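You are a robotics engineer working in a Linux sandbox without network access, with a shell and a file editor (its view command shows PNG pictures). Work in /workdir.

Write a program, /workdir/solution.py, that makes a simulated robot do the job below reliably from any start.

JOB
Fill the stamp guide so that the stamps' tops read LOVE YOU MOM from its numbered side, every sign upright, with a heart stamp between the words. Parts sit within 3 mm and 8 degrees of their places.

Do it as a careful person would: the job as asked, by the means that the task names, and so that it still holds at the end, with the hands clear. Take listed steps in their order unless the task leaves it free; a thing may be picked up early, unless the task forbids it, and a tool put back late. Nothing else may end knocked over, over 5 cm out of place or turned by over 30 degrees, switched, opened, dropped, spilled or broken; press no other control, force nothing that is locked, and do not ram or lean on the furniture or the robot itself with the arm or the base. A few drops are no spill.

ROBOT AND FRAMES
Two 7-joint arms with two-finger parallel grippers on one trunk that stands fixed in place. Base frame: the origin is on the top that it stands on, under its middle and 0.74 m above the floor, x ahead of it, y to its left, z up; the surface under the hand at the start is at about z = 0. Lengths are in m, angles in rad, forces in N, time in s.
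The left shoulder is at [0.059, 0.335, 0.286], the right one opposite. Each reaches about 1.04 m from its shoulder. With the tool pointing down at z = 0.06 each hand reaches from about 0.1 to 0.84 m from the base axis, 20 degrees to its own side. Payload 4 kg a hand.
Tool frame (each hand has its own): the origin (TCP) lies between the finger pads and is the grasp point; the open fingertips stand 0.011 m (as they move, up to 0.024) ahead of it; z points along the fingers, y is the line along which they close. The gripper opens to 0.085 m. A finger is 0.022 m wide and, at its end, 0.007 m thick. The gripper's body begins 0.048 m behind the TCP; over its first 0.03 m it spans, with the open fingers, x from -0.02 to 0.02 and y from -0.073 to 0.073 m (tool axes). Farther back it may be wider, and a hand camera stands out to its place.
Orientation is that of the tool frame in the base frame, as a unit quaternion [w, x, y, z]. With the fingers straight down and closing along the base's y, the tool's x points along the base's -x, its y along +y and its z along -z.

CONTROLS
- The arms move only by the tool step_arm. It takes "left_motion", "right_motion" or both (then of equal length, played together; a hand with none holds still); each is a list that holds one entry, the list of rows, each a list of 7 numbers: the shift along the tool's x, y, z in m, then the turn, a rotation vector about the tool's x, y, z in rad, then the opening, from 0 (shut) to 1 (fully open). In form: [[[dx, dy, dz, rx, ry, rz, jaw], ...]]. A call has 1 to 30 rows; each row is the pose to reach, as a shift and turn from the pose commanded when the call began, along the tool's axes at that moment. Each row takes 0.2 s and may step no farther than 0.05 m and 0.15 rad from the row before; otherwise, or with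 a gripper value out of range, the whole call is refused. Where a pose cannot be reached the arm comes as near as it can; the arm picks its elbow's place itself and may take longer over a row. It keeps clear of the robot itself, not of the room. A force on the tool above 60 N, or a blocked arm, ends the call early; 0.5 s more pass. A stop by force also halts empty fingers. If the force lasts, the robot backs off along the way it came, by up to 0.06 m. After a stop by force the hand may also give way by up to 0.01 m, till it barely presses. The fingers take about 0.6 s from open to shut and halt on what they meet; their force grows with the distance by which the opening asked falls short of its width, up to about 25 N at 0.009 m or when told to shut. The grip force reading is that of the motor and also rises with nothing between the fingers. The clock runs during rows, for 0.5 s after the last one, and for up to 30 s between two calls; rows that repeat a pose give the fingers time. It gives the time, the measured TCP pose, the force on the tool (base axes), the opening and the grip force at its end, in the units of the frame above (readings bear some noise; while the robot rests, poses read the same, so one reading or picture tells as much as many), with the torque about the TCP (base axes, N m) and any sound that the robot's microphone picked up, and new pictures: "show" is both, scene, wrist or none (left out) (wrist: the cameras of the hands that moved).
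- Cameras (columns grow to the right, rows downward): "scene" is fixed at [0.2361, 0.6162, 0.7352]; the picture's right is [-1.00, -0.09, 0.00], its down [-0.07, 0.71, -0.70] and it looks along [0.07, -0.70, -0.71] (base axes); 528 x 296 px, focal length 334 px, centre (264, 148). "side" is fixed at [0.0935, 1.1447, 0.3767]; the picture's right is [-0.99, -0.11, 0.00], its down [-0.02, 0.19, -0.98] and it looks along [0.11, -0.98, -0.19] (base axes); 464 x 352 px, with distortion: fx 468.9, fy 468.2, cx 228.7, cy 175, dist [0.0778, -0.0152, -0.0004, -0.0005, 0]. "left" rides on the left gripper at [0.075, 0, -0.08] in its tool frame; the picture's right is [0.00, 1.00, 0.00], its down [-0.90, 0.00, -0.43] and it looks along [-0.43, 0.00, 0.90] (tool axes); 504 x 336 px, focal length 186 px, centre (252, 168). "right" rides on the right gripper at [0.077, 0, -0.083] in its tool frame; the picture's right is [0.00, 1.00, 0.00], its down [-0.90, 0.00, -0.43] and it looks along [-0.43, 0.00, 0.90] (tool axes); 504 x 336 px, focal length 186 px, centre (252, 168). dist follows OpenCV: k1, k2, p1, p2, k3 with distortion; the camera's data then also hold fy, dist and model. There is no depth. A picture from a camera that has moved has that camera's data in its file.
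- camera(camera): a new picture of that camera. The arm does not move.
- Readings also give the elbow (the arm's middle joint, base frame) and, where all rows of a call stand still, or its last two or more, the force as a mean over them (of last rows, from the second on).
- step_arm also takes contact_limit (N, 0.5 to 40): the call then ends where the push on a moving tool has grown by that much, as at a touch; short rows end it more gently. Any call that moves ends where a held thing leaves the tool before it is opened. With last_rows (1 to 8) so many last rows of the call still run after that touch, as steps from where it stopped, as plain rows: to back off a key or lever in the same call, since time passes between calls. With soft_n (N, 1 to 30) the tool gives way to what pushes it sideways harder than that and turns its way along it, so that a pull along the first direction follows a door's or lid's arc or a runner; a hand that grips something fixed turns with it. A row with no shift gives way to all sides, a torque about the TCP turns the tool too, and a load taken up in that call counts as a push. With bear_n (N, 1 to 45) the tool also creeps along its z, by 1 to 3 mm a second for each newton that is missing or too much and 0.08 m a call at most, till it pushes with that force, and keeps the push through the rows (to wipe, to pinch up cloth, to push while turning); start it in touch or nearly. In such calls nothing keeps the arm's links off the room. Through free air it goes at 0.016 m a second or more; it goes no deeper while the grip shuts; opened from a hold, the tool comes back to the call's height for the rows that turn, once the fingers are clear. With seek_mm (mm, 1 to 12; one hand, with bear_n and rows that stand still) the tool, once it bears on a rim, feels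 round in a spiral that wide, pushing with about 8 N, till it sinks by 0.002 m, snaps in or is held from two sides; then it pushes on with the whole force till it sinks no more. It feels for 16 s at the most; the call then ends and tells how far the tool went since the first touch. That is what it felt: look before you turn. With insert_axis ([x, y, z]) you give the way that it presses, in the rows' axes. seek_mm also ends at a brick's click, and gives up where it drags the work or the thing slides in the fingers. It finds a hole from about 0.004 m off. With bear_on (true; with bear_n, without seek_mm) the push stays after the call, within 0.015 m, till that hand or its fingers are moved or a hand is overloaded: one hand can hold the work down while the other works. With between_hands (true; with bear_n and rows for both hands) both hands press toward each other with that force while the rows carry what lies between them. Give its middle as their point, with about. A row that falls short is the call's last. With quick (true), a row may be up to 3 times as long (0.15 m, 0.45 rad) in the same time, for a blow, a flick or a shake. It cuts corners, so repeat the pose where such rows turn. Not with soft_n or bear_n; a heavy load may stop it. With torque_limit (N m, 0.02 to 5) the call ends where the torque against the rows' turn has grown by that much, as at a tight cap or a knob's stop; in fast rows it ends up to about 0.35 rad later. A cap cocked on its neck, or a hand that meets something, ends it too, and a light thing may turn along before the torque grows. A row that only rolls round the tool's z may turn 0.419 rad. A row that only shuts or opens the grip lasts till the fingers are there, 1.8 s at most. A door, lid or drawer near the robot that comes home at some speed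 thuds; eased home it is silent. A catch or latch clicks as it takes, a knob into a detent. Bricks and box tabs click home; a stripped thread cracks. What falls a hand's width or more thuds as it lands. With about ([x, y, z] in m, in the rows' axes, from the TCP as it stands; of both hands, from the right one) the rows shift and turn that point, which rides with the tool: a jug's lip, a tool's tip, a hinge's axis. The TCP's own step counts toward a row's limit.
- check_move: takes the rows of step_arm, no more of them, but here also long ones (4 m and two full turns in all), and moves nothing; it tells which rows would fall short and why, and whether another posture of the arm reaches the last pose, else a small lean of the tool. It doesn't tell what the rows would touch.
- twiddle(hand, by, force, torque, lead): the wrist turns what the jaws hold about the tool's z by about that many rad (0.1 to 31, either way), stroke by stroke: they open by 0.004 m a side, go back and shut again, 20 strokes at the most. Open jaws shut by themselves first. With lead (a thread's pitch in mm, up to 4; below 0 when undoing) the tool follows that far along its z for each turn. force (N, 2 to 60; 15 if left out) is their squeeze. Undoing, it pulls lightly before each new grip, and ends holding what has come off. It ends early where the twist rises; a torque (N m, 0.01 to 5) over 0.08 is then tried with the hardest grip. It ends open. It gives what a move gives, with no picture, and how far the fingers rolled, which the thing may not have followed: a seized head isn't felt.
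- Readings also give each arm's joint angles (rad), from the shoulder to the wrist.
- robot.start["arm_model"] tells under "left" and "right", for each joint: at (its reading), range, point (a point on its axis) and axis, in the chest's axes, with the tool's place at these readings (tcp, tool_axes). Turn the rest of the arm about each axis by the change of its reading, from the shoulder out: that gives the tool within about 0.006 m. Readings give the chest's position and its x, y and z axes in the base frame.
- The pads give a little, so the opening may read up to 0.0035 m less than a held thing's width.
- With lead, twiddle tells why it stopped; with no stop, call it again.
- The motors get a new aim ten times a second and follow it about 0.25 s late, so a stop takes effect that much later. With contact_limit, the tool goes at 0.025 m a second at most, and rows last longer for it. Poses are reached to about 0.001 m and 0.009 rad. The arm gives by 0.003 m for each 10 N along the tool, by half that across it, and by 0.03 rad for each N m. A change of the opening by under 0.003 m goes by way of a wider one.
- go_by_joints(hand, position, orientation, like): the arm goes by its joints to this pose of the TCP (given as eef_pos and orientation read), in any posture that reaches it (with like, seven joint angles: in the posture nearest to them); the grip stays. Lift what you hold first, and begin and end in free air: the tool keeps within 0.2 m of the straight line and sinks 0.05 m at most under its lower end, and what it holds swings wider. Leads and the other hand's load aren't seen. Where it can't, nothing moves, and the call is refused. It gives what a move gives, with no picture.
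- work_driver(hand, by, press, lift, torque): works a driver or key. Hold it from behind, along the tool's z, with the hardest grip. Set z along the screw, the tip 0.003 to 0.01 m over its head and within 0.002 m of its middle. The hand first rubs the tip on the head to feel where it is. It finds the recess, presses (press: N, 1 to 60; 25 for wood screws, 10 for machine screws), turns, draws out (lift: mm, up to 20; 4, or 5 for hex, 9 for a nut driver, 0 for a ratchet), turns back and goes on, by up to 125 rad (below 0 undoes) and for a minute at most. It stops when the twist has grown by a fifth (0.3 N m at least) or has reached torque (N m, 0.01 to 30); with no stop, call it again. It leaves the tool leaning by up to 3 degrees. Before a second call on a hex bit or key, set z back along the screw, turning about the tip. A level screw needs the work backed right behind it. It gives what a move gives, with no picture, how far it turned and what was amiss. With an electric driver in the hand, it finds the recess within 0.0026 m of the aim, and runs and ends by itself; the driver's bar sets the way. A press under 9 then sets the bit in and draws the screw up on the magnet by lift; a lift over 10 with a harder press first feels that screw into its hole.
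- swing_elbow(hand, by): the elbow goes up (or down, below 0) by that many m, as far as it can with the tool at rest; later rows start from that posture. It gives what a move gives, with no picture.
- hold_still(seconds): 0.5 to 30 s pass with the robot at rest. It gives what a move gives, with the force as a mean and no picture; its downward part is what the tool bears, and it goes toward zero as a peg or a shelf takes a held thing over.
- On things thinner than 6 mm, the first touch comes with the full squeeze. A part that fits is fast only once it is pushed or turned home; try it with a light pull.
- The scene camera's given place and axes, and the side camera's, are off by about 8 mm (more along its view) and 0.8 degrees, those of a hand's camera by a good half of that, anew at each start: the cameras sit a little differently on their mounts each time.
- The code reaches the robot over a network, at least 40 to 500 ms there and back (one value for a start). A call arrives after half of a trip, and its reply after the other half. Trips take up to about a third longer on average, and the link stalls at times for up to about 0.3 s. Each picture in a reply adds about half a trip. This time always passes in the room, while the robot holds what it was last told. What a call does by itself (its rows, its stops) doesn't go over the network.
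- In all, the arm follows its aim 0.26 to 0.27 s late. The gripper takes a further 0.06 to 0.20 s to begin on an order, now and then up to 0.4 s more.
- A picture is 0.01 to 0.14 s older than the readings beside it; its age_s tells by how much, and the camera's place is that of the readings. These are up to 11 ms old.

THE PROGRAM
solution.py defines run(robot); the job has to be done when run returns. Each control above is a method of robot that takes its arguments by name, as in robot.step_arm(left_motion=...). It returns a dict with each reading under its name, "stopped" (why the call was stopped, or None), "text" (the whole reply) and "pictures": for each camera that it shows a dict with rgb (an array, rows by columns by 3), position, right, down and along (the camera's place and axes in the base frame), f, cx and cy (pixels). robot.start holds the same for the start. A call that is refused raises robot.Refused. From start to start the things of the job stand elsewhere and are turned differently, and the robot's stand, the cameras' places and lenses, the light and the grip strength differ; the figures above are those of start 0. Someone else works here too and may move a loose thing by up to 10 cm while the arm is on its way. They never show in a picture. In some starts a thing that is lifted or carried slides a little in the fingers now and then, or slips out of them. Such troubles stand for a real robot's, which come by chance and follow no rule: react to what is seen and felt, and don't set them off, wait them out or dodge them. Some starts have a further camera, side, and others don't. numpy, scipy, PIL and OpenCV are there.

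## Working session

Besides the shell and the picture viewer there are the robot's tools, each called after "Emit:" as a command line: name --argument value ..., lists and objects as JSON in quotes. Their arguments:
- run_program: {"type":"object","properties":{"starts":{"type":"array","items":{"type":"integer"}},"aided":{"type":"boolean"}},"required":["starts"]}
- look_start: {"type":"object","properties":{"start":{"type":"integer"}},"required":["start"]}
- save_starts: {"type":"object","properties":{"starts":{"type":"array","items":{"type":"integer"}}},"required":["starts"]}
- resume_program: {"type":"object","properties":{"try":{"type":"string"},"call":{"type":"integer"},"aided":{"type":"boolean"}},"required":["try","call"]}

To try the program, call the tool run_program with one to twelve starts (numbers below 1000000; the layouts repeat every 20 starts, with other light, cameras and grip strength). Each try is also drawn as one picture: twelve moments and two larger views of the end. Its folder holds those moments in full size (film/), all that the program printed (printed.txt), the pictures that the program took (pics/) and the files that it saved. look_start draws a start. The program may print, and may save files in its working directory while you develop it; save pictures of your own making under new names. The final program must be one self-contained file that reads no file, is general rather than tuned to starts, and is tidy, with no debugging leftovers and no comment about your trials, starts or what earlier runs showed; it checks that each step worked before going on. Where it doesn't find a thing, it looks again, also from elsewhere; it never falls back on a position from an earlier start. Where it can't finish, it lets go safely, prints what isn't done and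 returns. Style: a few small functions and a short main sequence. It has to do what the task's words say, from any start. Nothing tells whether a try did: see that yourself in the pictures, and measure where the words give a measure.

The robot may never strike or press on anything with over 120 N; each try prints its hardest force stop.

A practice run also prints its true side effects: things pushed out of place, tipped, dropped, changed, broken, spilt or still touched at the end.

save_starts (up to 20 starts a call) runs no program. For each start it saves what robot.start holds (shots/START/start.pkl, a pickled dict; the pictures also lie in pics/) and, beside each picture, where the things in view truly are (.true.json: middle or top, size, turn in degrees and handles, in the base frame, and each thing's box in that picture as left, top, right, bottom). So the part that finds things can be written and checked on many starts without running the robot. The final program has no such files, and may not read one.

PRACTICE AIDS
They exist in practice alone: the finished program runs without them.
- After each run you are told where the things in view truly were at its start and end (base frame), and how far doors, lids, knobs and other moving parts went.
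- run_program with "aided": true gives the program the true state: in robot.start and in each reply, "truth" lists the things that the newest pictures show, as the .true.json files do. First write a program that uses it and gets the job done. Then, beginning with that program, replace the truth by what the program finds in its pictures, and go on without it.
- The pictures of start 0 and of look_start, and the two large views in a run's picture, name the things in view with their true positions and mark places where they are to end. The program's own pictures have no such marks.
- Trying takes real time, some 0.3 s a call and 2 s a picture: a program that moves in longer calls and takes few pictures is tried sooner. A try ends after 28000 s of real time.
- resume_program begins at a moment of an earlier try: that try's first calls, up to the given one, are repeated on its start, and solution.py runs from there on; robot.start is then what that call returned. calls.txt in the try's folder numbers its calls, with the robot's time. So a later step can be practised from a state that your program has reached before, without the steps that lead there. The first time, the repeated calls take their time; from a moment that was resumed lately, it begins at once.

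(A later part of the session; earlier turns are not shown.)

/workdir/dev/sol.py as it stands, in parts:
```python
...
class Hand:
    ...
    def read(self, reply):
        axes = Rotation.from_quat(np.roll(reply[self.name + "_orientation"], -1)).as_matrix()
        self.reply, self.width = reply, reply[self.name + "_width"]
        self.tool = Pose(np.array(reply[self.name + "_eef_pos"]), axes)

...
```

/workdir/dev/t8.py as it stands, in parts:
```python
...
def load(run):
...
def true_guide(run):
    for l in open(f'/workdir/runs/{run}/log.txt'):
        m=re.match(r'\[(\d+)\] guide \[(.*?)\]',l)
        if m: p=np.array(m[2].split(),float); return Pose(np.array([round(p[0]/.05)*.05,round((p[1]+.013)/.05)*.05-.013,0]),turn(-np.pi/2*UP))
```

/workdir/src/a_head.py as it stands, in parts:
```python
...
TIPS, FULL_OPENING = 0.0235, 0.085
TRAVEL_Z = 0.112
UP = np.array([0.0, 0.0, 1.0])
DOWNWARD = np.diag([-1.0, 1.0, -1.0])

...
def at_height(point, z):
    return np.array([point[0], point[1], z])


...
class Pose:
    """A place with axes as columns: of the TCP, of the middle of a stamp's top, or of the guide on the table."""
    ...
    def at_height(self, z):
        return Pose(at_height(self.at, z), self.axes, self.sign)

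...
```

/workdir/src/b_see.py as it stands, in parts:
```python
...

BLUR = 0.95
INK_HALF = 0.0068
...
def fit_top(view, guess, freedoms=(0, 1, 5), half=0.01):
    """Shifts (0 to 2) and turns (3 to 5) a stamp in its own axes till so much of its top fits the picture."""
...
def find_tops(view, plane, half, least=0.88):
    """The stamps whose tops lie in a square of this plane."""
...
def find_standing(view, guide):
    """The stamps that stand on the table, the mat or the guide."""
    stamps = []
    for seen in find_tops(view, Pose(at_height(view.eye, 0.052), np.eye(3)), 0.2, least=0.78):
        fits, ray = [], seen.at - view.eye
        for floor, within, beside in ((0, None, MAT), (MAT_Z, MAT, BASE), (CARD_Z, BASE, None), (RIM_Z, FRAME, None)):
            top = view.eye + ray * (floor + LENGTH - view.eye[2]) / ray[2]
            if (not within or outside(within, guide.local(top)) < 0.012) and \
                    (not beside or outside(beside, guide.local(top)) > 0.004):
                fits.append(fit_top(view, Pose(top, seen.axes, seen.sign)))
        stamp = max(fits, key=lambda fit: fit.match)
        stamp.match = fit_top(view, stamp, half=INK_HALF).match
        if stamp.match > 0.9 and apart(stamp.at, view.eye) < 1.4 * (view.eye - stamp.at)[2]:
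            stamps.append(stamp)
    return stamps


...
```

```bash
cd /workdir && cat src/e_plan.py src/f_work.py src/z_dev.py dev/build.py
```

```text
# ---------------------------------------------------------------- planning

Plan = namedtuple("Plan", "hand grip opening goal")


def obstacles(bench, stamp):
    """Points on everything but this stamp."""
    solids = [other.point(box_points(STAMP_BOX, 0.005)) for other in bench.stamps if other is not stamp]
    tops = [box_points(((-part.end, part.low, part.z), (part.end, part.high, part.z)), 0.006) for part in (BASE, FRAME)]
    return np.vstack(solids + [bench.guide.point(top[::2]) for top in tops])


def clearance(tool, opening, points):
    """The gripper's least distance from the points; 0 if it would touch the mat."""
    boxes = np.array(gripper_boxes(opening))
    if min(tool.point(box_points(box, 1))[:, 2].min() for box in boxes[-3:]) < MAT_Z + 0.008:
        return 0.0
    local = tool.local(points)[:, None]
    return np.linalg.norm(local - np.clip(local, boxes[:, 0], boxes[:, 1]), axis=-1).min()


def strain(bench, hand, tool):
    """How awkward a pose is for the arm; infinite if the wrist can't be there or would be far off the mat."""
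    wrist, turned = tool.point(-WRIST * UP), lean_and_yaw(tool)
    lean, twist = np.linalg.norm(turned[:3]), abs(wrap(turned[3] - np.pi - hand.bearing(tool.at)))
    inward = (tool.at - wrist) @ turn(hand.bearing(tool.at) * UP)[:, 0]
    if (not REACH[0] < np.linalg.norm(wrist - hand.shoulder) < REACH[1] or lean > 1.0 or inward > 0.06
            or bench.guide.local(wrist)[1] > MAT.high + 0.08 or abs(bench.guide.local(wrist)[0]) > MAT.end + 0.2):
        return np.inf
    return 2 * lean + 0.03 * twist ** 3


def grips(stamp, quarters, pitches):
    """Poses of the tool in a stamp's axes, reaching as far over it as what it rests on allows."""
    lowest = stamp.point(box_points(STAMP_BOX, 1))[:, 2].min()
    for quarter, pitch in itertools.product(quarters, pitches):
        axes = tool_axes(quarter * np.pi / 2, pitch)
        grip = Pose(-(0.009 + 0.01 * np.sin(pitch) ** 2) * UP - (TIPS - 0.009) * axes[:, 2], axes)
        tool = stamp @ grip
        if tool.axes[2, 2] < -0.5:
            tips = tool.point(lattice([-0.011, 0.011], [-0.02, 0.02]) + TIPS * UP)[..., 2].min()
            yield grip.shifted(axes[:, 2] * max(0, lowest + 0.003 - tips) / tool.axes[2, 2])


def best_plan(bench, stamp, goals, quarters=range(4), pitches=np.radians(np.arange(-150, 151, 10)), snug=False):
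    """The easiest way to take the stamp to one of the goals. At a snug goal the room is known to suffice."""
    points, plans = obstacles(bench, stamp), []
    hands = bench.hands_by_distance(stamp.at)
    for hand, grip in itertools.product(hands, grips(stamp, quarters, pitches)):
        effort = strain(bench, hand, stamp @ grip) + hands.index(hand)
        if effort == np.inf or hand.side * stamp.at[1] < -0.15 or stamp.upright and grip.axes[2, 0] < -0.2:
            continue
        room, opening = max((min(clearance(stamp @ grip, opening, points), (opening - WIDTH) / 2), opening)
                            for opening in (0.02, 0.023, 0.026, 0.03))
        if room > 0.0003:
            plans += [(effort + 0.003 / room + strain(bench, hand, goal @ grip) + 3 * apart(goal.at, stamp.at),
                       Plan(hand, grip, opening, goal)) for goal in goals]
    plans = (plan for effort, plan in sorted(plans, key=lambda pair: pair[0])
             if effort < np.inf and (snug or clearance(plan.goal @ plan.grip, 0.03, points) > 0.004))
    return next((plan for plan in itertools.islice(plans, 12)
                 if all(bench.use(plan.hand).can_reach(pose @ plan.grip) for pose in (stamp, plan.goal))), None)


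def free_room(bench, points, stamp=None):
    """How far points are from the guide, the mat's edge and all stamps but this one."""
    local = bench.guide.local(points)
    room = np.minimum(outside(BASE, local), -outside(MAT, local))
    for other in bench.stamps:
        if other is not stamp:
            for end in (other.at, other.point(-LENGTH * UP)):
                room = np.minimum(room, np.linalg.norm((points - end)[..., :2], axis=-1) - 0.01)
    return room


def free_spots(bench, near, stamp=None):
    """Roomy places on the mat within easy reach, some way apart, the nearest first."""
    places = bench.guide.point(lattice(span(MAT.end, 0.01), span(MAT.high, 0.01)).reshape(-1, 3))
    places = np.array([place for place in places if min(apart(place, hand.shoulder) for hand in bench.hands) > 0.28])
    room, spots = free_room(bench, places, stamp), []
    for place in sorted(places[room >= min(0.04, room.max())], key=lambda place: apart(place, near)):
        if all(apart(place, spot) > 0.05 for spot in spots):
            spots.append(place)
    return spots[:10]


def plan_stopover(bench, stamp):
    """A way to stand the stamp on a free spot or, failing that, to lay it where it can be stood up from."""
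    spots = free_spots(bench, stamp.at, stamp)
    standing = [Pose(at_height(spot, MAT_Z + LENGTH), turn((stamp.yaw + yaw) * UP), stamp.sign)
                for spot in spots for yaw in np.radians(np.arange(0, 360, 30))]
    lying = []
    for spot, way, roll in itertools.product(spots, (-1, 1), range(4)):
        across = bench.hands_by_distance(spot)[0].bearing(spot) + way * np.pi / 2
        axes = Rotation.from_euler("ZYZ", [across, np.pi / 2, roll * np.pi / 2]).as_matrix()
        lying.append(Pose(at_height(spot, MAT_Z + WIDTH / 2) + axes[:, 2] * LENGTH / 2, axes, stamp.sign))
    plan = stamp.sign and best_plan(bench, stamp, standing) or best_plan(bench, stamp, lying)
    if not plan:
        raise Trouble("there is no room to grip a stamp")
    return plan


def route(bench, start, end):
    """Two corners of a way that keeps a carried stamp over the free mat as far as it can."""
    corners = bench.guide.point(lattice(span(0.33, 0.015), span(0.105, 0.015)).reshape(-1, 3))
    corners = corners[[min(apart(corner, hand.shoulder) for hand in bench.hands) > 0.25 for corner in corners]]
    corners = corners[[apart(start, c) + apart(c, end) < apart(start, end) + 0.18 for c in corners]]
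    corners = np.vstack([at_height(start, 0), at_height(end, 0), corners[free_room(bench, corners) > 0.015]])
    legs = corners[None] - corners[:, None]
    risks = [np.clip(1 - free_room(bench, corners[:, None] + share * legs) / 0.035, 0, 1) ** 2
             for share in np.linspace(0.025, 0.975, 20)]
    costs = np.linalg.norm(legs, axis=-1) * (1 + 12 * np.mean(risks, 0))
    first, second = np.unravel_index((costs[0][:, None] + costs + costs[1]).argmin(), costs.shape)
    return [at_height(corners[first], TRAVEL_Z), at_height(corners[second], TRAVEL_Z)]


# ---------------------------------------------------------------- handling the stamps

def pick_up(bench, stamp, plan):
    """Grips the stamp, and returns its pose in the tool's axes."""
    hand, tool = bench.use(plan.hand), stamp @ plan.grip
    log("PICK", stamp.sign, stamp.at, np.degrees(stamp.yaw), hand.name, "open", plan.opening, "lean", lean_and_yaw(tool).round(2), "goal", plan.goal.at)  #DEV
    above = UP - tool.axes[:, 1] * tool.axes[2, 1]
    hand.rise()
    hand.opening = plan.opening
    hand.travel(tool.shifted(above * max(0.03, 0.08 - tool.at[2])))
    if stamp.upright:
        bench.stamps.remove(stamp)
        bench.note(hand.look())
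        stamp = bench.stamp_at(stamp, 0.008, 15)
        if not stamp or clearance(stamp @ plan.grip, plan.opening, obstacles(bench, stamp)) == 0:
            raise Trouble("a stamp is no longer where it was")
    hand.go(stamp @ plan.grip, contact_limit=5)
    bench.stamps = [other for other in bench.stamps if other is not stamp]
    hand.set_jaws(0)
    if not hand.holding:
        raise Trouble("the fingers shut on nothing")
    held = hand.tool.inverse() @ stamp
    return Pose(held.at * [1, 0, 1], plan.grip.axes.T, stamp.sign)


def carry(bench, stamp, plan):
    """Takes the stamp to above its goal, and returns its pose in the tool's axes."""
    target = (plan.goal @ plan.grip).at_height(TRAVEL_Z)
    held = pick_up(bench, stamp, plan)
    via = route(bench, plan.hand.tool.at, target.at)
    plan.hand.rise()
    plan.hand.go(target, via=via, speed=0.1)
    return held


def let_go(hand, opening=0.026):
    hand.set_jaws(max(opening, hand.width + 0.008))
    hand.rise()


def set_down(hand, z):
    """Lowers the held stamp till it rests, which should be with the TCP at this height, and lets go."""
    hand.go(hand.aim.at_height(z + 0.02), speed=0.08)
    hand.feel_down(z - 0.005, force=4)
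    let_go(hand, 0.032)


def line_up(hand, held, seat):
    """Brings the held stamp's foot over its seat."""
    for _ in range(3):
        miss = at_height(seat.at - (hand.tool @ held).point(-LENGTH * UP), 0)
        if np.linalg.norm(miss) < 0.0005:
            return
        hand.go(hand.aim.shifted(0.8 * miss))


def insert(hand, held, seat):
    """Lowers the held stamp into its slot, and lets go once it stands on the card."""
    view = hand.look()
    seen = fit_top(view, hand.tool @ held, (0, 1, 4, 5), INK_HALF)
    rel = (hand.tool @ held).inverse() @ seen; log("HELD", (seen.at - (hand.tool @ held).at) @ hand.tool.axes * 1e3, np.degrees(Rotation.from_matrix(rel.axes).as_rotvec()).round(1), seen.match)  #DEV
    if seen.match < 0.85 or not seen.near(hand.tool @ held, 0.0015, 6):
        raise Trouble("the stamp has slid in the fingers")
    seated_z = seat.at[2] + held.at[2]
    line_up(hand, held, seat)
    if hand.feel_down(seated_z + RIM_Z - CARD_Z + 0.002):
        raise Trouble("something is in the way above the slot")
    line_up(hand, held, seat)
    touched = hand.feel_down(seated_z - 0.003)
    log("INS", touched, (hand.tool.at[2] - seated_z) * 1e3)  #DEV
    if hand.holding and hand.tool.at[2] > seated_z + 0.002:
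        hand.move(hand.aim, bear_n=8, seek_mm=3)
        hand.aim = hand.tool
        log("SEEK", (hand.tool.at[2] - seated_z) * 1e3)  #DEV
    if not touched or hand.tool.at[2] > seated_z + 0.007:
        raise Trouble("the stamp did not go into its slot")
    let_go(hand)


def stop_over(bench, stamp):
    """Moves a stamp to a free spot, from where it can be gripped in a better way."""
    plan = plan_stopover(bench, stamp)
    carry(bench, stamp, plan)
    set_down(plan.hand, (plan.goal @ plan.grip).at[2])
    bench.note(plan.hand.look_from(at_height(plan.goal.at, 0.2), lean_and_yaw(plan.hand.tool)[3]))
    return plan.goal


def bring(bench, goal, into_slot):
    """Takes the nearest loose stamp with the goal's sign there, or one step nearer to it."""
    stamp = bench.loose(goal.sign, goal.at)
    if not stamp:
        raise Trouble(f"no loose stamp shows {goal.sign}")
    plan = best_plan(bench, stamp, [goal], (1, 3) if into_slot else range(4), [0], snug=into_slot)
    if not plan:
        goal = stop_over(bench, stamp)
    else:
        held = carry(bench, stamp, plan)
        if into_slot:
            insert(plan.hand, held, goal)
        else:
            set_down(plan.hand, (goal @ plan.grip).at[2])
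        bench.note(plan.hand.look())
    if not bench.stamp_at(goal, 0.01, 20):
        raise Trouble("a stamp does not stand where it was put")


def free_hands(bench):
    """Stands whatever the hands still hold on a free spot, and lifts them clear."""
    for hand in bench.hands:
        with contextlib.suppress(Trouble):
            hand.rise()
            if hand.holding:
                spot = at_height(free_spots(bench, hand.tool.at)[0], TRAVEL_Z)
                hand.go(Pose(spot, hand.aim.axes), via=route(bench, hand.tool.at, spot), speed=0.1)
        if hand.holding:
            hand.feel_down(MAT_Z + TIPS, force=4)
            let_go(hand, 0.032)
        hand.rise()


def put_right(bench):
    """Looks over the mat after a mishap, stands up what has fallen and puts back spare stamps that were hit."""
    free_hands(bench)
    for _ in range(8):
        views = bench.survey()
        if len(bench.stamps) >= bench.total:
            break
        fallen = bench.find_fallen(views) or bench.find_fallen(bench.survey((-0.08, 0.12)))
        if not fallen:
            break
        stop_over(bench, fallen)


def fill_guide(bench):
    """Fills the slots in their order till a last look over the mat finds nothing amiss."""
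    mishaps, in_order = 0, True
    while mishaps < 30:
        try:
            if not in_order:
                put_right(bench)
            while bench.open_slots():
                bring(bench, bench.seat(bench.open_slots()[0]), into_slot=True)
            put_right(bench)
            if not bench.open_slots():
                return
            raise Trouble("the guide does not read as it should")
        except Trouble as trouble:
            log("TROUBLE", trouble)  #DEV
            mishaps, in_order = mishaps + 1, False


def run(robot):
    bench = Bench(robot)
    try:
        bench.get_bearings()
        fill_guide(bench)
    except (Trouble, robot.Refused) as trouble:
        print("Stopped:", trouble)
    free_hands(bench)
    for hand in bench.hands:
        hand.park()
    if bench.open_slots():
        print("Not done: slots", [slot + 1 for slot in bench.open_slots()])

import pickle, traceback, time
np.set_printoptions(precision=4, suppress=True, linewidth=200)
_LOG, _REC = [None], []
def log(*a):
    if _LOG[0]: print(f"[{len(_REC)}]", *[round(float(x), 4) if isinstance(x, (float, np.floating)) else x for x in a], file=_LOG[0], flush=True)
class _Rec:
    def __init__(s, r): s._r = r; s.start = r.start; s.Refused = r.Refused
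    def __getattr__(s, n):
        def f(**k):
            r = getattr(s._r, n)(**k); _REC.append((n, k, r))
            extra = [l for l in r["text"].split("\n") if not l.startswith(("left_", "right_", "clock", "chest", "left joints", "right joints", "every row", "taken"))]
            if extra or r["stopped"]: log("  ##", n, r["stopped"], [e for e in extra if not e.startswith("stopped")])
            return r
        return f
_run = globals().get("run")
def run(robot):
    _LOG[0] = open("log.txt", "w"); t0 = time.process_time()
    try: _run(_Rec(robot))
    except Exception: log(traceback.format_exc()); print(traceback.format_exc()[-300:])
    log("cpu", time.process_time() - t0)
    pickle.dump((robot.start, _REC), open("rec.pkl", "wb"))
import glob,sys,re
src=''.join(open(f).read() for f in sorted(glob.glob('/workdir/src/[a-y]_*.py')))
mode=sys.argv[1] if len(sys.argv)>1 else 'lib'
tail=open('/workdir/src/z_dev.py').read()
open('/workdir/dev/sol.py','w').write(src+tail)
if mode=='final':
    open('/workdir/solution.py','w').write(''.join(l for l in src.splitlines(True) if '#DEV' not in l).rstrip()+'\n')
elif mode=='dev':
    open('/workdir/solution.py','w').write(src+(open(sys.argv[2]).read() if len(sys.argv)>2 else '')+tail)
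```

```bash
cd /workdir && python3 dev/build.py dev && ls runs 2>/dev/null; ls
```

```text
002_start0
003_start0
004_start2
004_start4
004_start6
004_start9
005_start2
005_start3
data
dev
pics
runs
shots
solution.py
src
start0
```

Emit:
run_program --starts '[0,3]'

```text
start 0: the program ran to its end; ended at 2766 s after 1024 calls; force stops 0; side effects: none; picture: runs/006_start0/film.png
truly, at the start (base frame, m): letter stamp middle [0.38, 0.177, 0.027], turned 90.0 degrees; letter stamp middle [0.26, -0.203, 0.027], turned -87.0 degrees; letter stamp middle [0.38, 0.287, 0.027], turned 83.0 degrees; letter stamp middle [0.38, -0.203, 0.027], turned -84.0 degrees; heart stamp middle [0.32, 0.177, 0.027], turned -90.0 degrees; letter stamp middle [0.38, -0.313, 0.027], turned -174.0 degrees; letter stamp middle [0.246, 0.29, 0.027], turned 100.0 degrees; letter stamp middle [0.26, -0.313, 0.027], turned -6.0 degrees; heart stamp middle [0.38, 0.232, 0.027], turned -90.0 degrees; letter stamp middle [0.32, -0.258, 0.027], turned -3.0 degrees; letter stamp middle [0.32, 0.232, 0.027], turned 85.0 degrees; letter stamp middle [0.26, 0.177, 0.027], turned 6.0 degrees; letter t stamp middle [0.38, -0.258, 0.027], turned 3.0 degrees; letter r stamp middle [0.32, -0.203, 0.027], turned 172.0 degrees; letter n stamp middle [0.32, 0.287, 0.027], turned -82.0 degrees; letter a stamp middle [0.26, 0.232, 0.027], turned 83.0 degrees
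truly, at the end (base frame, m): letter stamp middle [0.3, 0.098, 0.039], turned -90.0 degrees; letter stamp middle [0.26, -0.203, 0.027], turned -87.0 degrees; letter stamp middle [0.38, 0.287, 0.027], turned 83.0 degrees; letter stamp middle [0.38, -0.203, 0.027], turned -84.0 degrees; heart stamp middle [0.32, 0.177, 0.027], turned -90.0 degrees; letter stamp middle [0.38, -0.313, 0.027], turned -174.0 degrees; letter stamp middle [0.246, 0.29, 0.027], turned 100.0 degrees; letter stamp middle [0.26, -0.313, 0.027], turned -6.0 degrees; heart stamp middle [0.38, 0.232, 0.027], turned -90.0 degrees; letter stamp middle [0.32, -0.258, 0.027], turned -3.0 degrees; letter stamp middle [0.21, 0.076, 0.027], turned -90.0 degrees; letter stamp middle [0.26, 0.177, 0.027], turned 6.0 degrees; letter s stamp middle [0.32, -0.313, 0.027], turned -97.0 degrees; pink t-shirt middle [0.275, 0.527, 0.032], its own corners (two of the hem, then the upper outer ends) [[0.19, 0.512, 0.002], [0.268, 0.531, 0.001], [0.324, 0.428, 0.001], [0.219, 0.6, 0.001]], the middle of its top edge [0.365, 0.499, 0.002], 20% lying open; letter n stamp middle [0.32, 0.287, 0.027], turned -82.0 degrees; letter t stamp middle [0.38, -0.258, 0.027], turned 3.0 degrees
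Not done: slots [2, 3, 4, 5, 6, 7, 8, 9, 10, 11, 12]

start 3: the program ran to its end; ended at 1333 s after 557 calls; force stops 0; side effects: none; picture: runs/006_start3/film.png
truly, at the start (base frame, m): letter stamp middle [0.43, 0.177, 0.027], turned 90.0 degrees; letter stamp middle [0.31, -0.203, 0.027], turned -87.0 degrees; letter stamp middle [0.43, 0.287, 0.027], turned 83.0 degrees; letter stamp middle [0.43, -0.203, 0.027], turned -84.0 degrees; heart stamp middle [0.37, 0.177, 0.027], turned -90.0 degrees; letter stamp middle [0.43, -0.313, 0.027], turned -174.0 degrees; letter stamp middle [0.31, 0.287, 0.027], turned 100.0 degrees; letter stamp middle [0.31, -0.313, 0.027], turned -6.0 degrees; heart stamp middle [0.425, 0.248, 0.027], turned -116.0 degrees; letter stamp middle [0.357, -0.275, 0.027], turned -50.0 degrees; letter stamp middle [0.37, 0.232, 0.027], turned 85.0 degrees; letter stamp middle [0.292, 0.195, 0.027], turned -118.0 degrees; letter n stamp middle [0.37, 0.287, 0.027], turned -82.0 degrees; letter a stamp middle [0.31, 0.232, 0.027], turned 83.0 degrees; letter r stamp middle [0.37, -0.203, 0.027], turned 172.0 degrees; stamp guide middle [0.35, -0.013, 0.021], turned -90.0 degrees
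truly, at the end (base frame, m): letter stamp middle [0.35, 0.097, 0.039], turned -90.0 degrees; letter stamp middle [0.31, -0.203, 0.027], turned -87.0 degrees; letter stamp middle [0.43, 0.287, 0.027], turned 83.0 degrees; letter stamp middle [0.43, -0.203, 0.027], turned -84.0 degrees; heart stamp middle [0.37, 0.177, 0.027], turned -90.0 degrees; letter stamp middle [0.43, -0.313, 0.027], turned -174.0 degrees; letter stamp middle [0.31, 0.287, 0.027], turned 100.0 degrees; letter stamp middle [0.31, -0.313, 0.027], turned -6.0 degrees; heart stamp middle [0.425, 0.248, 0.027], turned -117.0 degrees; letter stamp middle [0.357, -0.275, 0.027], turned -50.0 degrees; letter stamp middle [0.406, 0.076, 0.027], turned -90.0 degrees; letter stamp middle [0.292, 0.195, 0.027], turned -118.0 degrees; pink t-shirt middle [0.326, 0.526, 0.032], its own corners (two of the hem, then the upper outer ends) [[0.241, 0.512, 0.002], [0.318, 0.53, 0.001], [0.374, 0.428, 0.001], [0.269, 0.6, 0.001]], the middle of its top edge [0.416, 0.499, 0.002], 20% lying open; letter s stamp middle [0.37, -0.313, 0.027], turned -97.0 degrees; letter n stamp middle [0.37, 0.287, 0.027], turned -82.0 degrees; letter d stamp middle [0.31, -0.258, 0.027], turned 89.0 degrees
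Not done: slots [2, 3, 4, 5, 6, 7, 8, 9, 10, 11, 12]
```

```bash
cd /workdir && grep -v "  mv" runs/006_start3/log.txt | cut -c1-260 | head -60; echo; grep -E "TROUBLE" runs/006_start0/log.txt | cut -d' ' -f2- | sort | uniq -c
```

```text
[3] spot [ 0.3441 -0.0079  0.    ] 0.9003
[11] mount [-1.8016  3.8081 -1.5033  0.39   -6.5114  3.2022] z 0.0459 9 33 rms 0.0384
[21] mount [ 0.5081 -3.0251  2.714  -3.4318  4.6095  4.951 ] z 0.046 9 33 rms 0.0866
[21] spot [ 0.35   -0.0126  0.    ] 0.9078
[25] guide [ 0.3505 -0.0133  0.    ] -90.053 len 0.86 res 0.08
[27]   see T97NEW[ 0.43  -0.258  0.046] R97NEW[ 0.37  -0.203  0.046] Y96NEW[ 0.43  -0.313  0.046] D96NEW[ 0.31  -0.258  0.046] U96NEW[ 0.31  -0.313  0.046] M95NEW[ 0.357 -0.275  0.046] S93NEW[ 0.37  -0.313  0.046] O96NEW[ 0.31  -0.203  0.046]
[29]   see M95 T97 D97 O96 R95
[32]   see *99NEW[0.425 0.247 0.046] *99NEW[0.37  0.177 0.046] A99NEW[0.31  0.231 0.046] O98NEW[0.37  0.231 0.046] M96NEW[0.292 0.195 0.046]
[34]   see *99 A98 *99 N98NEW[0.37  0.287 0.046] V96NEW[0.43  0.287 0.046] M97 O98NEW[0.31  0.287 0.046] O97 L95NEW[0.43  0.177 0.046]
[34] survey 17 *A*NVMOOLMTDORYUS
[36] PICK L [0.4297 0.177  0.046 ] 90.0575 left open 0.03 lean [ 0.   -0.    0.   -3.14] goal [0.3506 0.0967 0.058 ]
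[39]   see *100 *99 L96NEW[0.43  0.177 0.046] V98
[45] HELD [ 0.0402 -0.3759  0.    ] [ 0.  -0.5 -0.9] 0.9734
[50]   ## step_arm stopped in row 2 (left hand): the force on the tool changed by as much as was asked; the commanded pose now lies on the row's line, as far along as the tool got []
[50] INS True -0.1998
[53]   see *99 M98 A98 O98
[53] TROUBLE a stamp does not stand where it was put
[56]   see D95 T96 Y97 E92NEW[ 0.43  -0.203  0.046] R96 U96 O96 S92 M95
[58]   see D97 T96 R96 O96
[61]   see *99 *99 L99NEW[0.351 0.097 0.058] A99 M97 O98
[63]   see *99 *99 A97 O98 M97 V97 N98 O97
[63] survey 18 **AOMVNOLDTROYEUSM
[65] PICK O [0.3699 0.2317 0.046 ] 85.6364 left open 0.03 lean [ 0.   -0.    0.    3.07] goal [0.3506 0.0767 0.058 ]
[68]   see *99 *99 A98 V99 O98NEW[0.37  0.232 0.046] N99
[74] HELD [-0.3866 -0.1953  0.    ] [-0.   0.8  0.1] 0.9743
[75]   ## step_arm stopped in row 2 (left hand): the force on the tool changed by as much as was asked; the commanded pose now lies on the row's line, as far along as the tool got []
[75] TROUBLE something is in the way above the slot
[78]   ## step_arm stopped in row 3 (left hand): the force on the tool changed by as much as was asked; the commanded pose now lies on the row's line, as far along as the tool got []
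[83]   see T97 D96 R96 Y96 U96 M95 S90 O97 E90
[85]   see T96 D97 R96 O96
[88]   see *99 L99 *99 A99 O98NEW[0.261 0.077 0.046] M96
[90]   see *99 *99 M97 V96 A98 N98 O98
[90] survey 18 **MVANOLOTDROYUMSE
[92] PICK O [0.2608 0.0774 0.046 ] -89.5181 left open 0.03 lean [ 0.   -0.    0.   -3.13] goal [0.3506 0.0767 0.058 ]
[95]   see L99 O98NEW[0.26  0.078 0.046] M97
[100] HELD [ 0.0106 -0.3097  0.    ] [-0.  -1.3 -0.2] 0.9688
[101]   ## step_arm stopped in row 2 (left hand): the force on the tool changed by as much as was asked; the commanded pose now lies on the row's line, as far along as the tool got []
[101] TROUBLE something is in the way above the slot
[104]   ## step_arm stopped in row 3 (left hand): the force on the tool changed by as much as was asked; the commanded pose now lies on the row's line, as far along as the tool got []
[109]   see T94 R97 E92 Y96 M94 U96 O97 D97 FORGET S[ 0.37  -0.313  0.046]
[111]   see T97 D97 R96 O96
[114]   see *99 *99 A99 L96 M97 O97NEW[0.262 0.076 0.046]
[116]   see *99 *99 A98 V97 M97 N98 O96
[116] survey 17 **AVMNOLOTDROEYMU
[117]   ## check_move None ['left hand would fall short: row 5 (row 5: joint 1 at its end (1 is at the shoulder); short by 0.021 m and 0.14 rad; another posture of the arm reaches the last pose)']
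[118]   ## check_move None ['left hand would fall short: row 5 (row 5: joint 1 at its end (1 is at the shoulder); short by 0.021 m and 0.122 rad; another posture of the arm reaches the last pose)']
[121] PICK O [0.2616 0.0765 0.046 ] -89.9728 right open 0.03 lean [ 0.   -0.    0.   -3.14] goal [0.3506 0.0767 0.058 ]
[124]   see L98 O97NEW[0.261 0.077 0.046] M95
[129] HELD [ 0.1794 -0.4571  0.    ] [ 0.  -0.8 -1. ] 0.9142
[131]   ## step_arm stopped in row 2 (right hand): the force on the tool changed by as much as was asked; the commanded pose now lies on the row's line, as far along as the tool got []
[131] TROUBLE something is in the way above the slot
[134]   ## step_arm stopped in row 3 (right hand): the force on the tool changed by as much as was asked; the commanded pose now lies on the row's line, as far along as the tool got []
[138]   see E90 M94 R96 T97 Y95 U96 O96 S91NEW[ 0.37  -0.313  0.046] D95
[140]   see T97 D97 R96 O97
[143]   see *99 L99 *99 O98NEW[0.44  0.076 0.046] A99 M97
[145]   see *99 *99 A98 N98 M97 V96 O98
[145] survey 18 **ANMVOLOTDROEMYUS
[147] PICK O [0.4404 0.0764 0.046 ] -89.4123 left open 0.03 lean [ 0.   -0.    0.   -3.13] goal [0.3506 0.0767 0.058 ]
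[150]   see O98NEW[0.441 0.076 0.046]
[155] HELD [-0.5969 -0.1057  0.    ] [-0.  -0.2 -0.1] 0.9635

      1 TROUBLE a stamp does not stand where it was put
      1 TROUBLE a stamp is no longer where it was
     10 TROUBLE something is in the way above the slot
      1 TROUBLE the fingers shut on nothing
      9 TROUBLE the left hand fell short
      8 TROUBLE the right hand fell short
```

```bash
cd /workdir && cat dev/rp.py dev/t8.py && python3 dev/rp.py 2 2 0,0,504,336 006_start3:27,45,53,56
```

```text
import sys,pickle,cv2,numpy as np
# usage: rp.py cols scale crop(x0,y0,x1,y1) run:idx,idx ...
cols,scale=int(sys.argv[1]),float(sys.argv[2]); x0,y0,x1,y1=map(int,sys.argv[3].split(',')); ims=[]
for a in sys.argv[4:]:
    run,idx=a.split(':'); st,rec=pickle.load(open(f'/workdir/runs/{run}/rec.pkl','rb'))
    for i in map(int,idx.split(',')):
        while not rec[i-1][2]['pictures']: i+=1
        im=list(rec[i-1][2]['pictures'].values())[0]['rgb'][y0:y1,x0:x1,::-1]
        im=cv2.resize(im,(int((x1-x0)*scale),int((y1-y0)*scale)),interpolation=cv2.INTER_CUBIC); cv2.putText(im,f'{run}:{i}',(3,im.shape[0]-5),0,.4,(0,255,255)); ims.append(im)
while len(ims)%cols: ims.append(ims[0]*0)
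cv2.imwrite('/workdir/dev/a.png',np.vstack([np.hstack(ims[i:i+cols]) for i in range(0,len(ims),cols)]))
import sys,time,re; sys.path.insert(0,'dev')
import sol; from sol import *
def load(run):
    st,rec=pickle.load(open(f'/workdir/runs/{run}/rec.pkl','rb')); M={}
    for l in open(f'/workdir/runs/{run}/log.txt'):
        m=re.match(r'\[(\d+)\] mount \[(.*?)\]',l)
        if m:
            h=list(rec[int(m[1])-1][2]['pictures'])[0]; p=st['pictures'][h]
            M[h]=np.r_[(p['position']-st[h+'_eef_pos'])@camera_axes(p),0,0,0]+np.array(m[2].split(),float)/1e3
    V={}; last=st
    for i,(n,k,r) in enumerate(rec):
        if 'clock' in r: last=r
        for h,p in r['pictures'].items():
            if h in M:
                tool=Pose(np.array(last[h+'_eef_pos']),Rotation.from_quat(np.roll(last[h+'_orientation'],-1)).as_matrix())
                V[i+1]=lambda p=p,tool=tool,w=last[h+'_width'],h=h: View(p,tool,w,M[h])
    return st,rec,V
def true_guide(run):
    for l in open(f'/workdir/runs/{run}/log.txt'):
        m=re.match(r'\[(\d+)\] guide \[(.*?)\]',l)
        if m: p=np.array(m[2].split(),float); return Pose(np.array([round(p[0]/.05)*.05,round((p[1]+.013)/.05)*.05-.013,0]),turn(-np.pi/2*UP))
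```

View /workdir/dev/a.png

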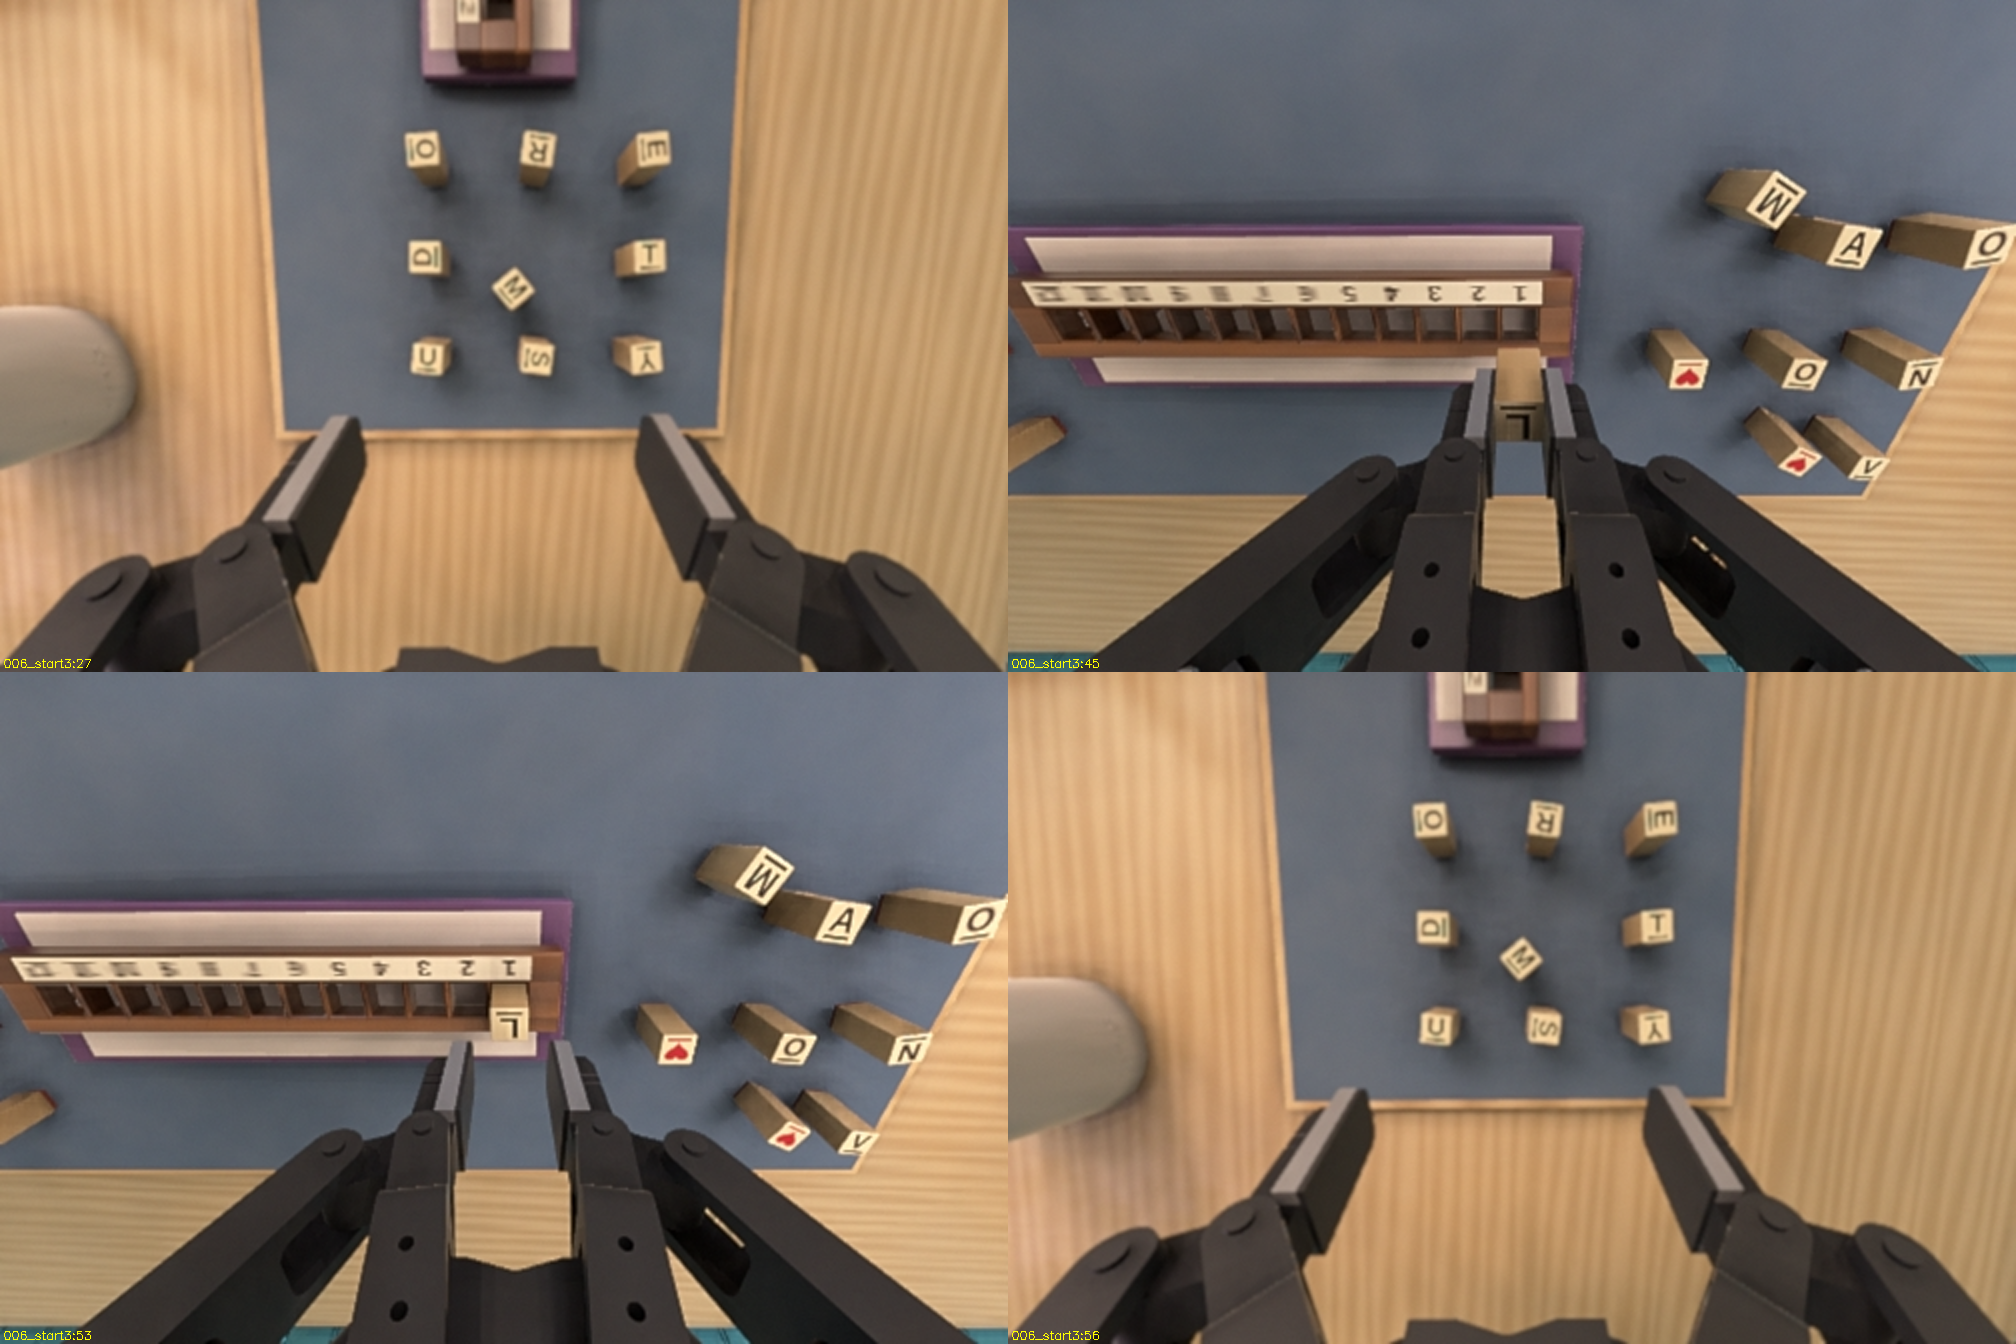

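```bash
cd /workdir && export OMP_NUM_THREADS=1 OPENBLAS_NUM_THREADS=1 && cat > dev/t11.py <<'E'
from t8 import *
for run,idxs in (('006_start3',(27,56,32,53)),('006_start0',(27,32))):
    st,rec,V=load(run); g=true_guide(run)
    for i in idxs:
        while i not in V: i+=1
        v=V[i](); sol.BLUR=0.95
        t=time.time(); tops=find_tops(v,Pose(at_height(v.eye,0.046),np.eye(3)),0.2,least=0.7); print(run,i,round(time.time()-t,2))
        for b in (0.8,0.95,1.1,1.25,1.4,1.6):
            sol.BLUR=b
            print(b,' '.join(f"{s.sign}{fit_top(v,s).match*100:.0f}/{fit_top(v,s,half=INK_HALF).match*100:.0f}" for s in tops))
E
python3 dev/t11.py; grep -E "TROUBLE|PICK|check_move" runs/006_start0/log.txt | cut -c1-250 | head -40
```

```text
006_start3 27 2.67
0.8 D89/94 R89/95 T87/95 M89/93 U84/94 O89/94 Y86/93 E82/85 S75/90
0.95 D92/96 R94/97 T92/97 M93/95 U88/96 O93/96 Y90/96 E88/90 S80/93
1.1 D93/97 R95/98 T94/98 M96/97 U91/97 O95/98 Y92/97 E90/94 S80/94
1.25 D92/96 R95/97 T94/98 M96/97 U92/98 O96/98 Y92/96 E90/96 S77/92
1.4 D90/95 R92/96 T91/96 M93/96 U91/96 O94/97 Y91/95 E87/95 S70/86
1.6 D85/92 R86/91 T86/93 M88/93 U88/93 O90/94 Y87/92 E80/89 S59/74
006_start3 56 2.38
0.8 T85/94 R89/94 E86/88 Y87/94 D88/93 U84/94 M89/92 S73/90 O88/94
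0.95 T89/96 R94/96 E91/92 Y91/97 D92/95 U89/96 M93/95 S77/92 O93/96
1.1 T91/98 R96/97 E94/95 Y93/98 D93/97 U91/97 M95/97 S77/93 O95/97
1.25 T91/98 R96/97 E93/96 Y93/98 D92/97 U91/97 M95/97 S73/91 O95/97
1.4 T88/97 R93/96 E90/94 Y92/96 D90/96 U90/96 M93/96 S66/84 O93/96
1.6 T83/94 R88/92 E82/87 Y89/94 D85/93 U86/92 M87/93 S55/72 O89/93
006_start3 32 2.02
0.8 *97/98 A93/98 *97/98 M93/94 O93/97
0.95 *98/99 A95/99 *99/99 M95/96 O95/98
1.1 *98/100 A94/99 *99/100 M95/96 O95/98
1.25 *98/100 A92/98 *98/100 M92/95 O92/96
1.4 *97/100 A88/96 *97/99 M88/93 O88/94
1.6 *95/99 A83/93 *96/99 M82/88 O81/89
006_start3 53 1.07
0.8 *96/98 *94/98 A91/98 M93/97 O89/96 N91/97 V89/97 L79/93
0.95 *97/99 *96/99 A92/98 M94/98 O92/98 N92/98 V92/99 L79/94
1.1 *97/99 *96/100 A92/98 M94/98 O93/98 N93/99 V92/99 L77/94
1.25 *97/99 *96/100 A90/96 M93/97 O93/98 N92/98 V91/98 L75/92
1.4 *96/99 *95/100 A88/95 M90/95 O91/96 N90/97 V89/96 L71/89
1.6 *95/98 *95/99 A83/91 M86/92 O88/93 N87/95 V85/93 L67/85
006_start0 27 2.64
0.8 R89/95 T87/92 E83/86 U88/94 O89/94 M89/93 D87/93 Y85/94 S77/90
0.95 R92/97 T91/95 E88/90 U91/96 O94/97 M93/96 D91/96 Y89/96 S81/92
1.1 R94/98 T93/96 E90/94 U91/95 O96/98 M95/97 D93/97 Y91/97 S82/93
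1.25 R93/97 T93/97 E90/95 U90/94 O96/98 M95/97 D93/96 Y92/97 S79/91
1.4 R90/96 T91/96 E86/94 U87/91 O95/97 M93/95 D91/95 Y91/96 S73/85
1.6 R84/91 T87/94 E79/87 U81/85 O91/95 M88/91 D87/92 Y88/93 S62/73
006_start0 32 1.85
0.8 *94/96 *95/96 A91/96 O86/95 M85/88
0.95 *96/98 *96/98 A94/98 O90/97 M89/91
1.1 *97/99 *97/99 A95/99 O92/97 M91/91
1.25 *97/99 *97/99 A94/99 O91/97 M91/91
1.4 *97/100 *97/99 A92/98 O88/95 M88/89
1.6 *97/99 *96/99 A88/96 O83/91 M83/85
[36] PICK L [0.3798 0.177  0.046 ] 90.2871 left open 0.03 lean [ 0.   -0.    0.   -3.14] goal [0.2999 0.0973 0.058 ]
[52] TROUBLE a stamp does not stand where it was put
[75] TROUBLE the left hand fell short
[110] TROUBLE the left hand fell short
[133] TROUBLE the left hand fell short
[145] PICK O [0.3199 0.2319 0.046 ] 84.7256 left open 0.03 lean [ 0.   -0.    0.    3.05] goal [0.3    0.0773 0.058 ]
[158] TROUBLE something is in the way above the slot
[175] PICK O [0.2108 0.0781 0.046 ] -89.1662 left open 0.03 lean [ 0.   -0.    0.   -3.13] goal [0.3    0.0773 0.058 ]
[185] TROUBLE something is in the way above the slot
[235] PICK  [ 0.0834 -0.1738  0.0693] 167.0622 right open 0.03 lean [ 0.23  0.71 -0.    2.95] goal [ 0.2173 -0.1029  0.016 ]
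[239] TROUBLE the fingers shut on nothing
[262] TROUBLE the left hand fell short
[274] PICK O [0.2081 0.0755 0.046 ] -89.214 left open 0.03 lean [ 0.   -0.    0.   -3.13] goal [0.3    0.0773 0.058 ]
[285] TROUBLE something is in the way above the slot
[313] TROUBLE the left hand fell short
[416] TROUBLE the left hand fell short
[464] TROUBLE the right hand fell short
[475] PICK O [0.2099 0.0775 0.046 ] -89.4655 left open 0.03 lean [ 0.   -0.    0.   -3.13] goal [0.3    0.0773 0.058 ]
[487] TROUBLE something is in the way above the slot
[504] PICK O [0.2109 0.078  0.046 ] -89.4485 left open 0.03 lean [ 0.   -0.    0.   -3.13] goal [0.3    0.0773 0.058 ]
[514] TROUBLE something is in the way above the slot
[542] TROUBLE the left hand fell short
[553]   ## check_move None ['left hand would fall short: row 2, 3, 4, 5 (row 2: joint 1, 4 at its end (1 is at the shoulder); short by 0.01 m and 0.052 rad; another posture of the arm reaches the last pose)']
[554]   ## check_move None ['left hand would fall short: row 3, 5 (row 3: joint 1, 4 at its end (1 is at the shoulder); short by 0.056 m and 0.349 rad; another posture of the arm reaches the last pose)']
[557] PICK O [0.2098 0.0775 0.046 ] -89.3689 right open 0.03 lean [ 0.   -0.    0.   -3.13] goal [0.3    0.0773 0.058 ]
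[568] TROUBLE something is in the way above the slot
[583]   ## check_move None ['left hand would fall short: row 2, 3, 4, 5 (row 2: joint 1, 4 at its end (1 is at the shoulder); short by 0.008 m and 0.035 rad; another posture of the arm reaches the last pose)']
[584]   ## check_move None ['left hand would fall short: row 3, 5 (row 3: joint 1, 4 at its end (1 is at the shoulder); short by 0.056 m and 0.349 rad; another posture of the arm reaches the last pose)']
[587] PICK O [0.2096 0.0785 0.046 ] -89.0778 right open 0.03 lean [ 0.   -0.    0.   -3.13] goal [0.3    0.0773 0.058 ]
[596] TROUBLE something is in the way above the slot
[611]   ## check_move None ['left hand would fall short: row 2, 3, 4, 5 (row 2: joint 1, 4 at its end (1 is at the shoulder); short by 0.01 m and 0.052 rad; another posture of the arm reaches the last pose)']
[612]   ## check_move None ['left hand would fall short: row 3, 5 (row 3: joint 1, 4 at its end (1 is at the shoulder); short by 0.056 m and 0.349 rad; another posture of the arm reaches the last pose)']
[615] PICK O [0.2088 0.0757 0.046 ] -89.5476 right open 0.03 lean [ 0.   -0.    0.   -3.13] goal [0.3    0.0773 0.058 ]
[627] TROUBLE something is in the way above the slot
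[785] PICK O [0.3915 0.078  0.046 ] -88.7693 left open 0.03 lean [ 0.   -0.    0.   -3.12] goal [0.3    0.0773 0.058 ]
[788] TROUBLE a stamp is no longer where it was
[824] TROUBLE the left hand fell short
[836] PICK O [0.3914 0.0782 0.046 ] -89.6014 left open 0.03 lean [ 0.   -0.    0.   -3.13] goal [0.3    0.0773 0.058 ]
[846] TROUBLE something is in the way above the slot
[874] TROUBLE the left hand fell short
```

```bash
cd /workdir && python3 - <<'E'
import re
def sub(f,a,b):
    s=open(f).read(); assert s.count(a)==1,(f,a,s.count(a)); open(f,'w').write(s.replace(a,b))
sub('src/f_work.py','(1, 3) if into_slot','(0, 2) if into_slot')
sub('src/f_work.py','while mishaps < 30','while mishaps < MOST_MISHAPS')
sub('src/a_head.py','TRAVEL_Z = 0.112\n','TRAVEL_Z = 0.112\nMOST_MISHAPS = 30\n')
sub('src/b_see.py','BLUR = 0.95','BLUR = 1.1')
sub('src/b_see.py','0.052), np.eye(3)), 0.2, least=0.78)','0.052), np.eye(3)), 0.2, least=0.7)')
E
cat > dev/ed.py <<'E'
def sub(f,a,b):
    f='/workdir/src/'+f; s=open(f).read(); assert s.count(a)==1,(f,a,s.count(a)); open(f,'w').write(s.replace(a,b))
E
echo "MOST_MISHAPS = 6" > dev/few.py; python3 dev/build.py dev dev/few.py; sed -n '/^\[64\]/,/^\[76\]/p' runs/006_start0/log.txt | cut -c1-250
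```

```text
[64]   mv l 173.8 [0.277  0.2865 0.1212] e [-0.5 -0.5 -0.6] ly [-0.    0.    1.57] w 0.0854 F [-0.1, -0.2, 0.2] q [0.442, 2.475, -0.124, 0.536, 1.532]
[64]   see *98 *98 A98 M96 O98 N97 V98 O97
[65]   mv l 176.4 [0.2744 0.3676 0.1131] e [ 1.7 -1.6  1.1] ly [-0.2  -0.    1.56] w 0.0854 F [0.9, 0.3, 0.1] q [0.272, 2.454, -0.422, 0.611, 2.417]
[66]   mv l 177.5 [0.2734 0.3681 0.1092] e [ 0.7 -1.1  0.8] ly [-0.2  -0.    1.56] w 0.0854 F [0.0, -0.3, -0.5] q [0.267, 2.463, -0.435, 0.592, 2.435]
[67]   mv l 178.7 [0.2735 0.3685 0.1091] e [ 0.6 -0.4  0.5] ly [-0.2  -0.    1.56] w 0.0854 F [0.6, 0.6, 0.5] q [0.269, 2.461, -0.435, 0.592, 2.435]
[67]   see *98 A98 O98 N99 V99 O97
[68]   mv l 183.5 [0.1921 0.4342 0.1129] e [-0.6  0.1  0.9] ly [-0.35 -0.    1.57] w 0.0854 F [-0.1, 0.0, -0.3] q [0.339, 2.438, -0.37, 0.782, 2.958]
[69]   mv l 184.6 [0.1924 0.4344 0.1015] e [-0.3  0.3  0.9] ly [-0.35  0.    1.57] w 0.0854 F [-0.9, 0.2, 0.7] q [0.255, 2.449, -0.375, 0.726, 2.955]
[70]   mv l 185.8 [0.1925 0.4344 0.1018] e [-0.1  0.2  1. ] ly [-0.35  0.    1.57] w 0.0854 F [-0.5, -0.5, 0.4] q [0.255, 2.449, -0.375, 0.726, 2.957]
[70]   see V98 N98 O97
[71]   mv l 188.0 [0.1924 0.4345 0.1119] e [-0.2  0.3 -0.1] ly [-0.35  0.    1.57] w 0.0854 F [-0.4, -0.4, 0.8] q [0.199, 2.435, -0.33, 0.761, 2.897]
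[72]   mv l 189.8 [0.2736 0.3683 0.1109] e [ 0.9 -0.9 -1.1] ly [-0.2   0.    1.57] w 0.0854 F [0.6, -0.8, 0.1] q [0.052, 2.449, -0.347, 0.583, 2.321]
[73]   mv l 191.0 [0.2726 0.3689 0.1074] e [-0.1 -0.3 -1. ] ly [-0.2   0.    1.58] w 0.0854 F [-0.8, 0.4, 0.3] q [0.049, 2.459, -0.363, 0.562, 2.337]
[74]   mv l 192.1 [0.2728 0.3689 0.1074] e [ 0.1 -0.2 -0.7] ly [-0.2   0.    1.58] w 0.0854 F [-0.2, -0.6, 0.2] q [0.049, 2.459, -0.363, 0.562, 2.339]
[74]   see *98 A98 V99 N98 O98 O98
[74] fit_stray flat [0.1063 0.3181 0.008  0.8953 1.5708 0.    ] -173.5362 free [ 0.1103  0.3199  0.0133  4.136   1.4845 -0.6009] -226.0798 0.1522
[74] stray [0.2244 0.3629 0.022 ] 0.1975
[74] stray [0.1404 0.0004 0.022 ] 0.9463
[75]   ## step_arm None ['left hand out of reach, approached as far as the arm can: row 3 (row 3: joint 4 at its end (1 is at the shoulder); short by 0.011 m and 0.0 rad)']
[75]   mv l 212.5 [0.2517 0.3022 0.1114] e [111.3 324.8 -10.6] ly [-0.16  0.01  1.57] w 0.0854 F [-0.2, 0.4, 0.1] q [-1.525, 2.531, 0.846, 0.709, 0.546]
[75] TROUBLE the left hand fell short
[76]   mv l 214.8 [0.3617 0.4226 0.2509] e [1.7 2.6 0.9] ly [-0.01  0.    1.57] w 0.0854 F [0.6, -0.8, 0.9] q [-1.733, 1.932, 0.7, 1.396, 1.009]
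```

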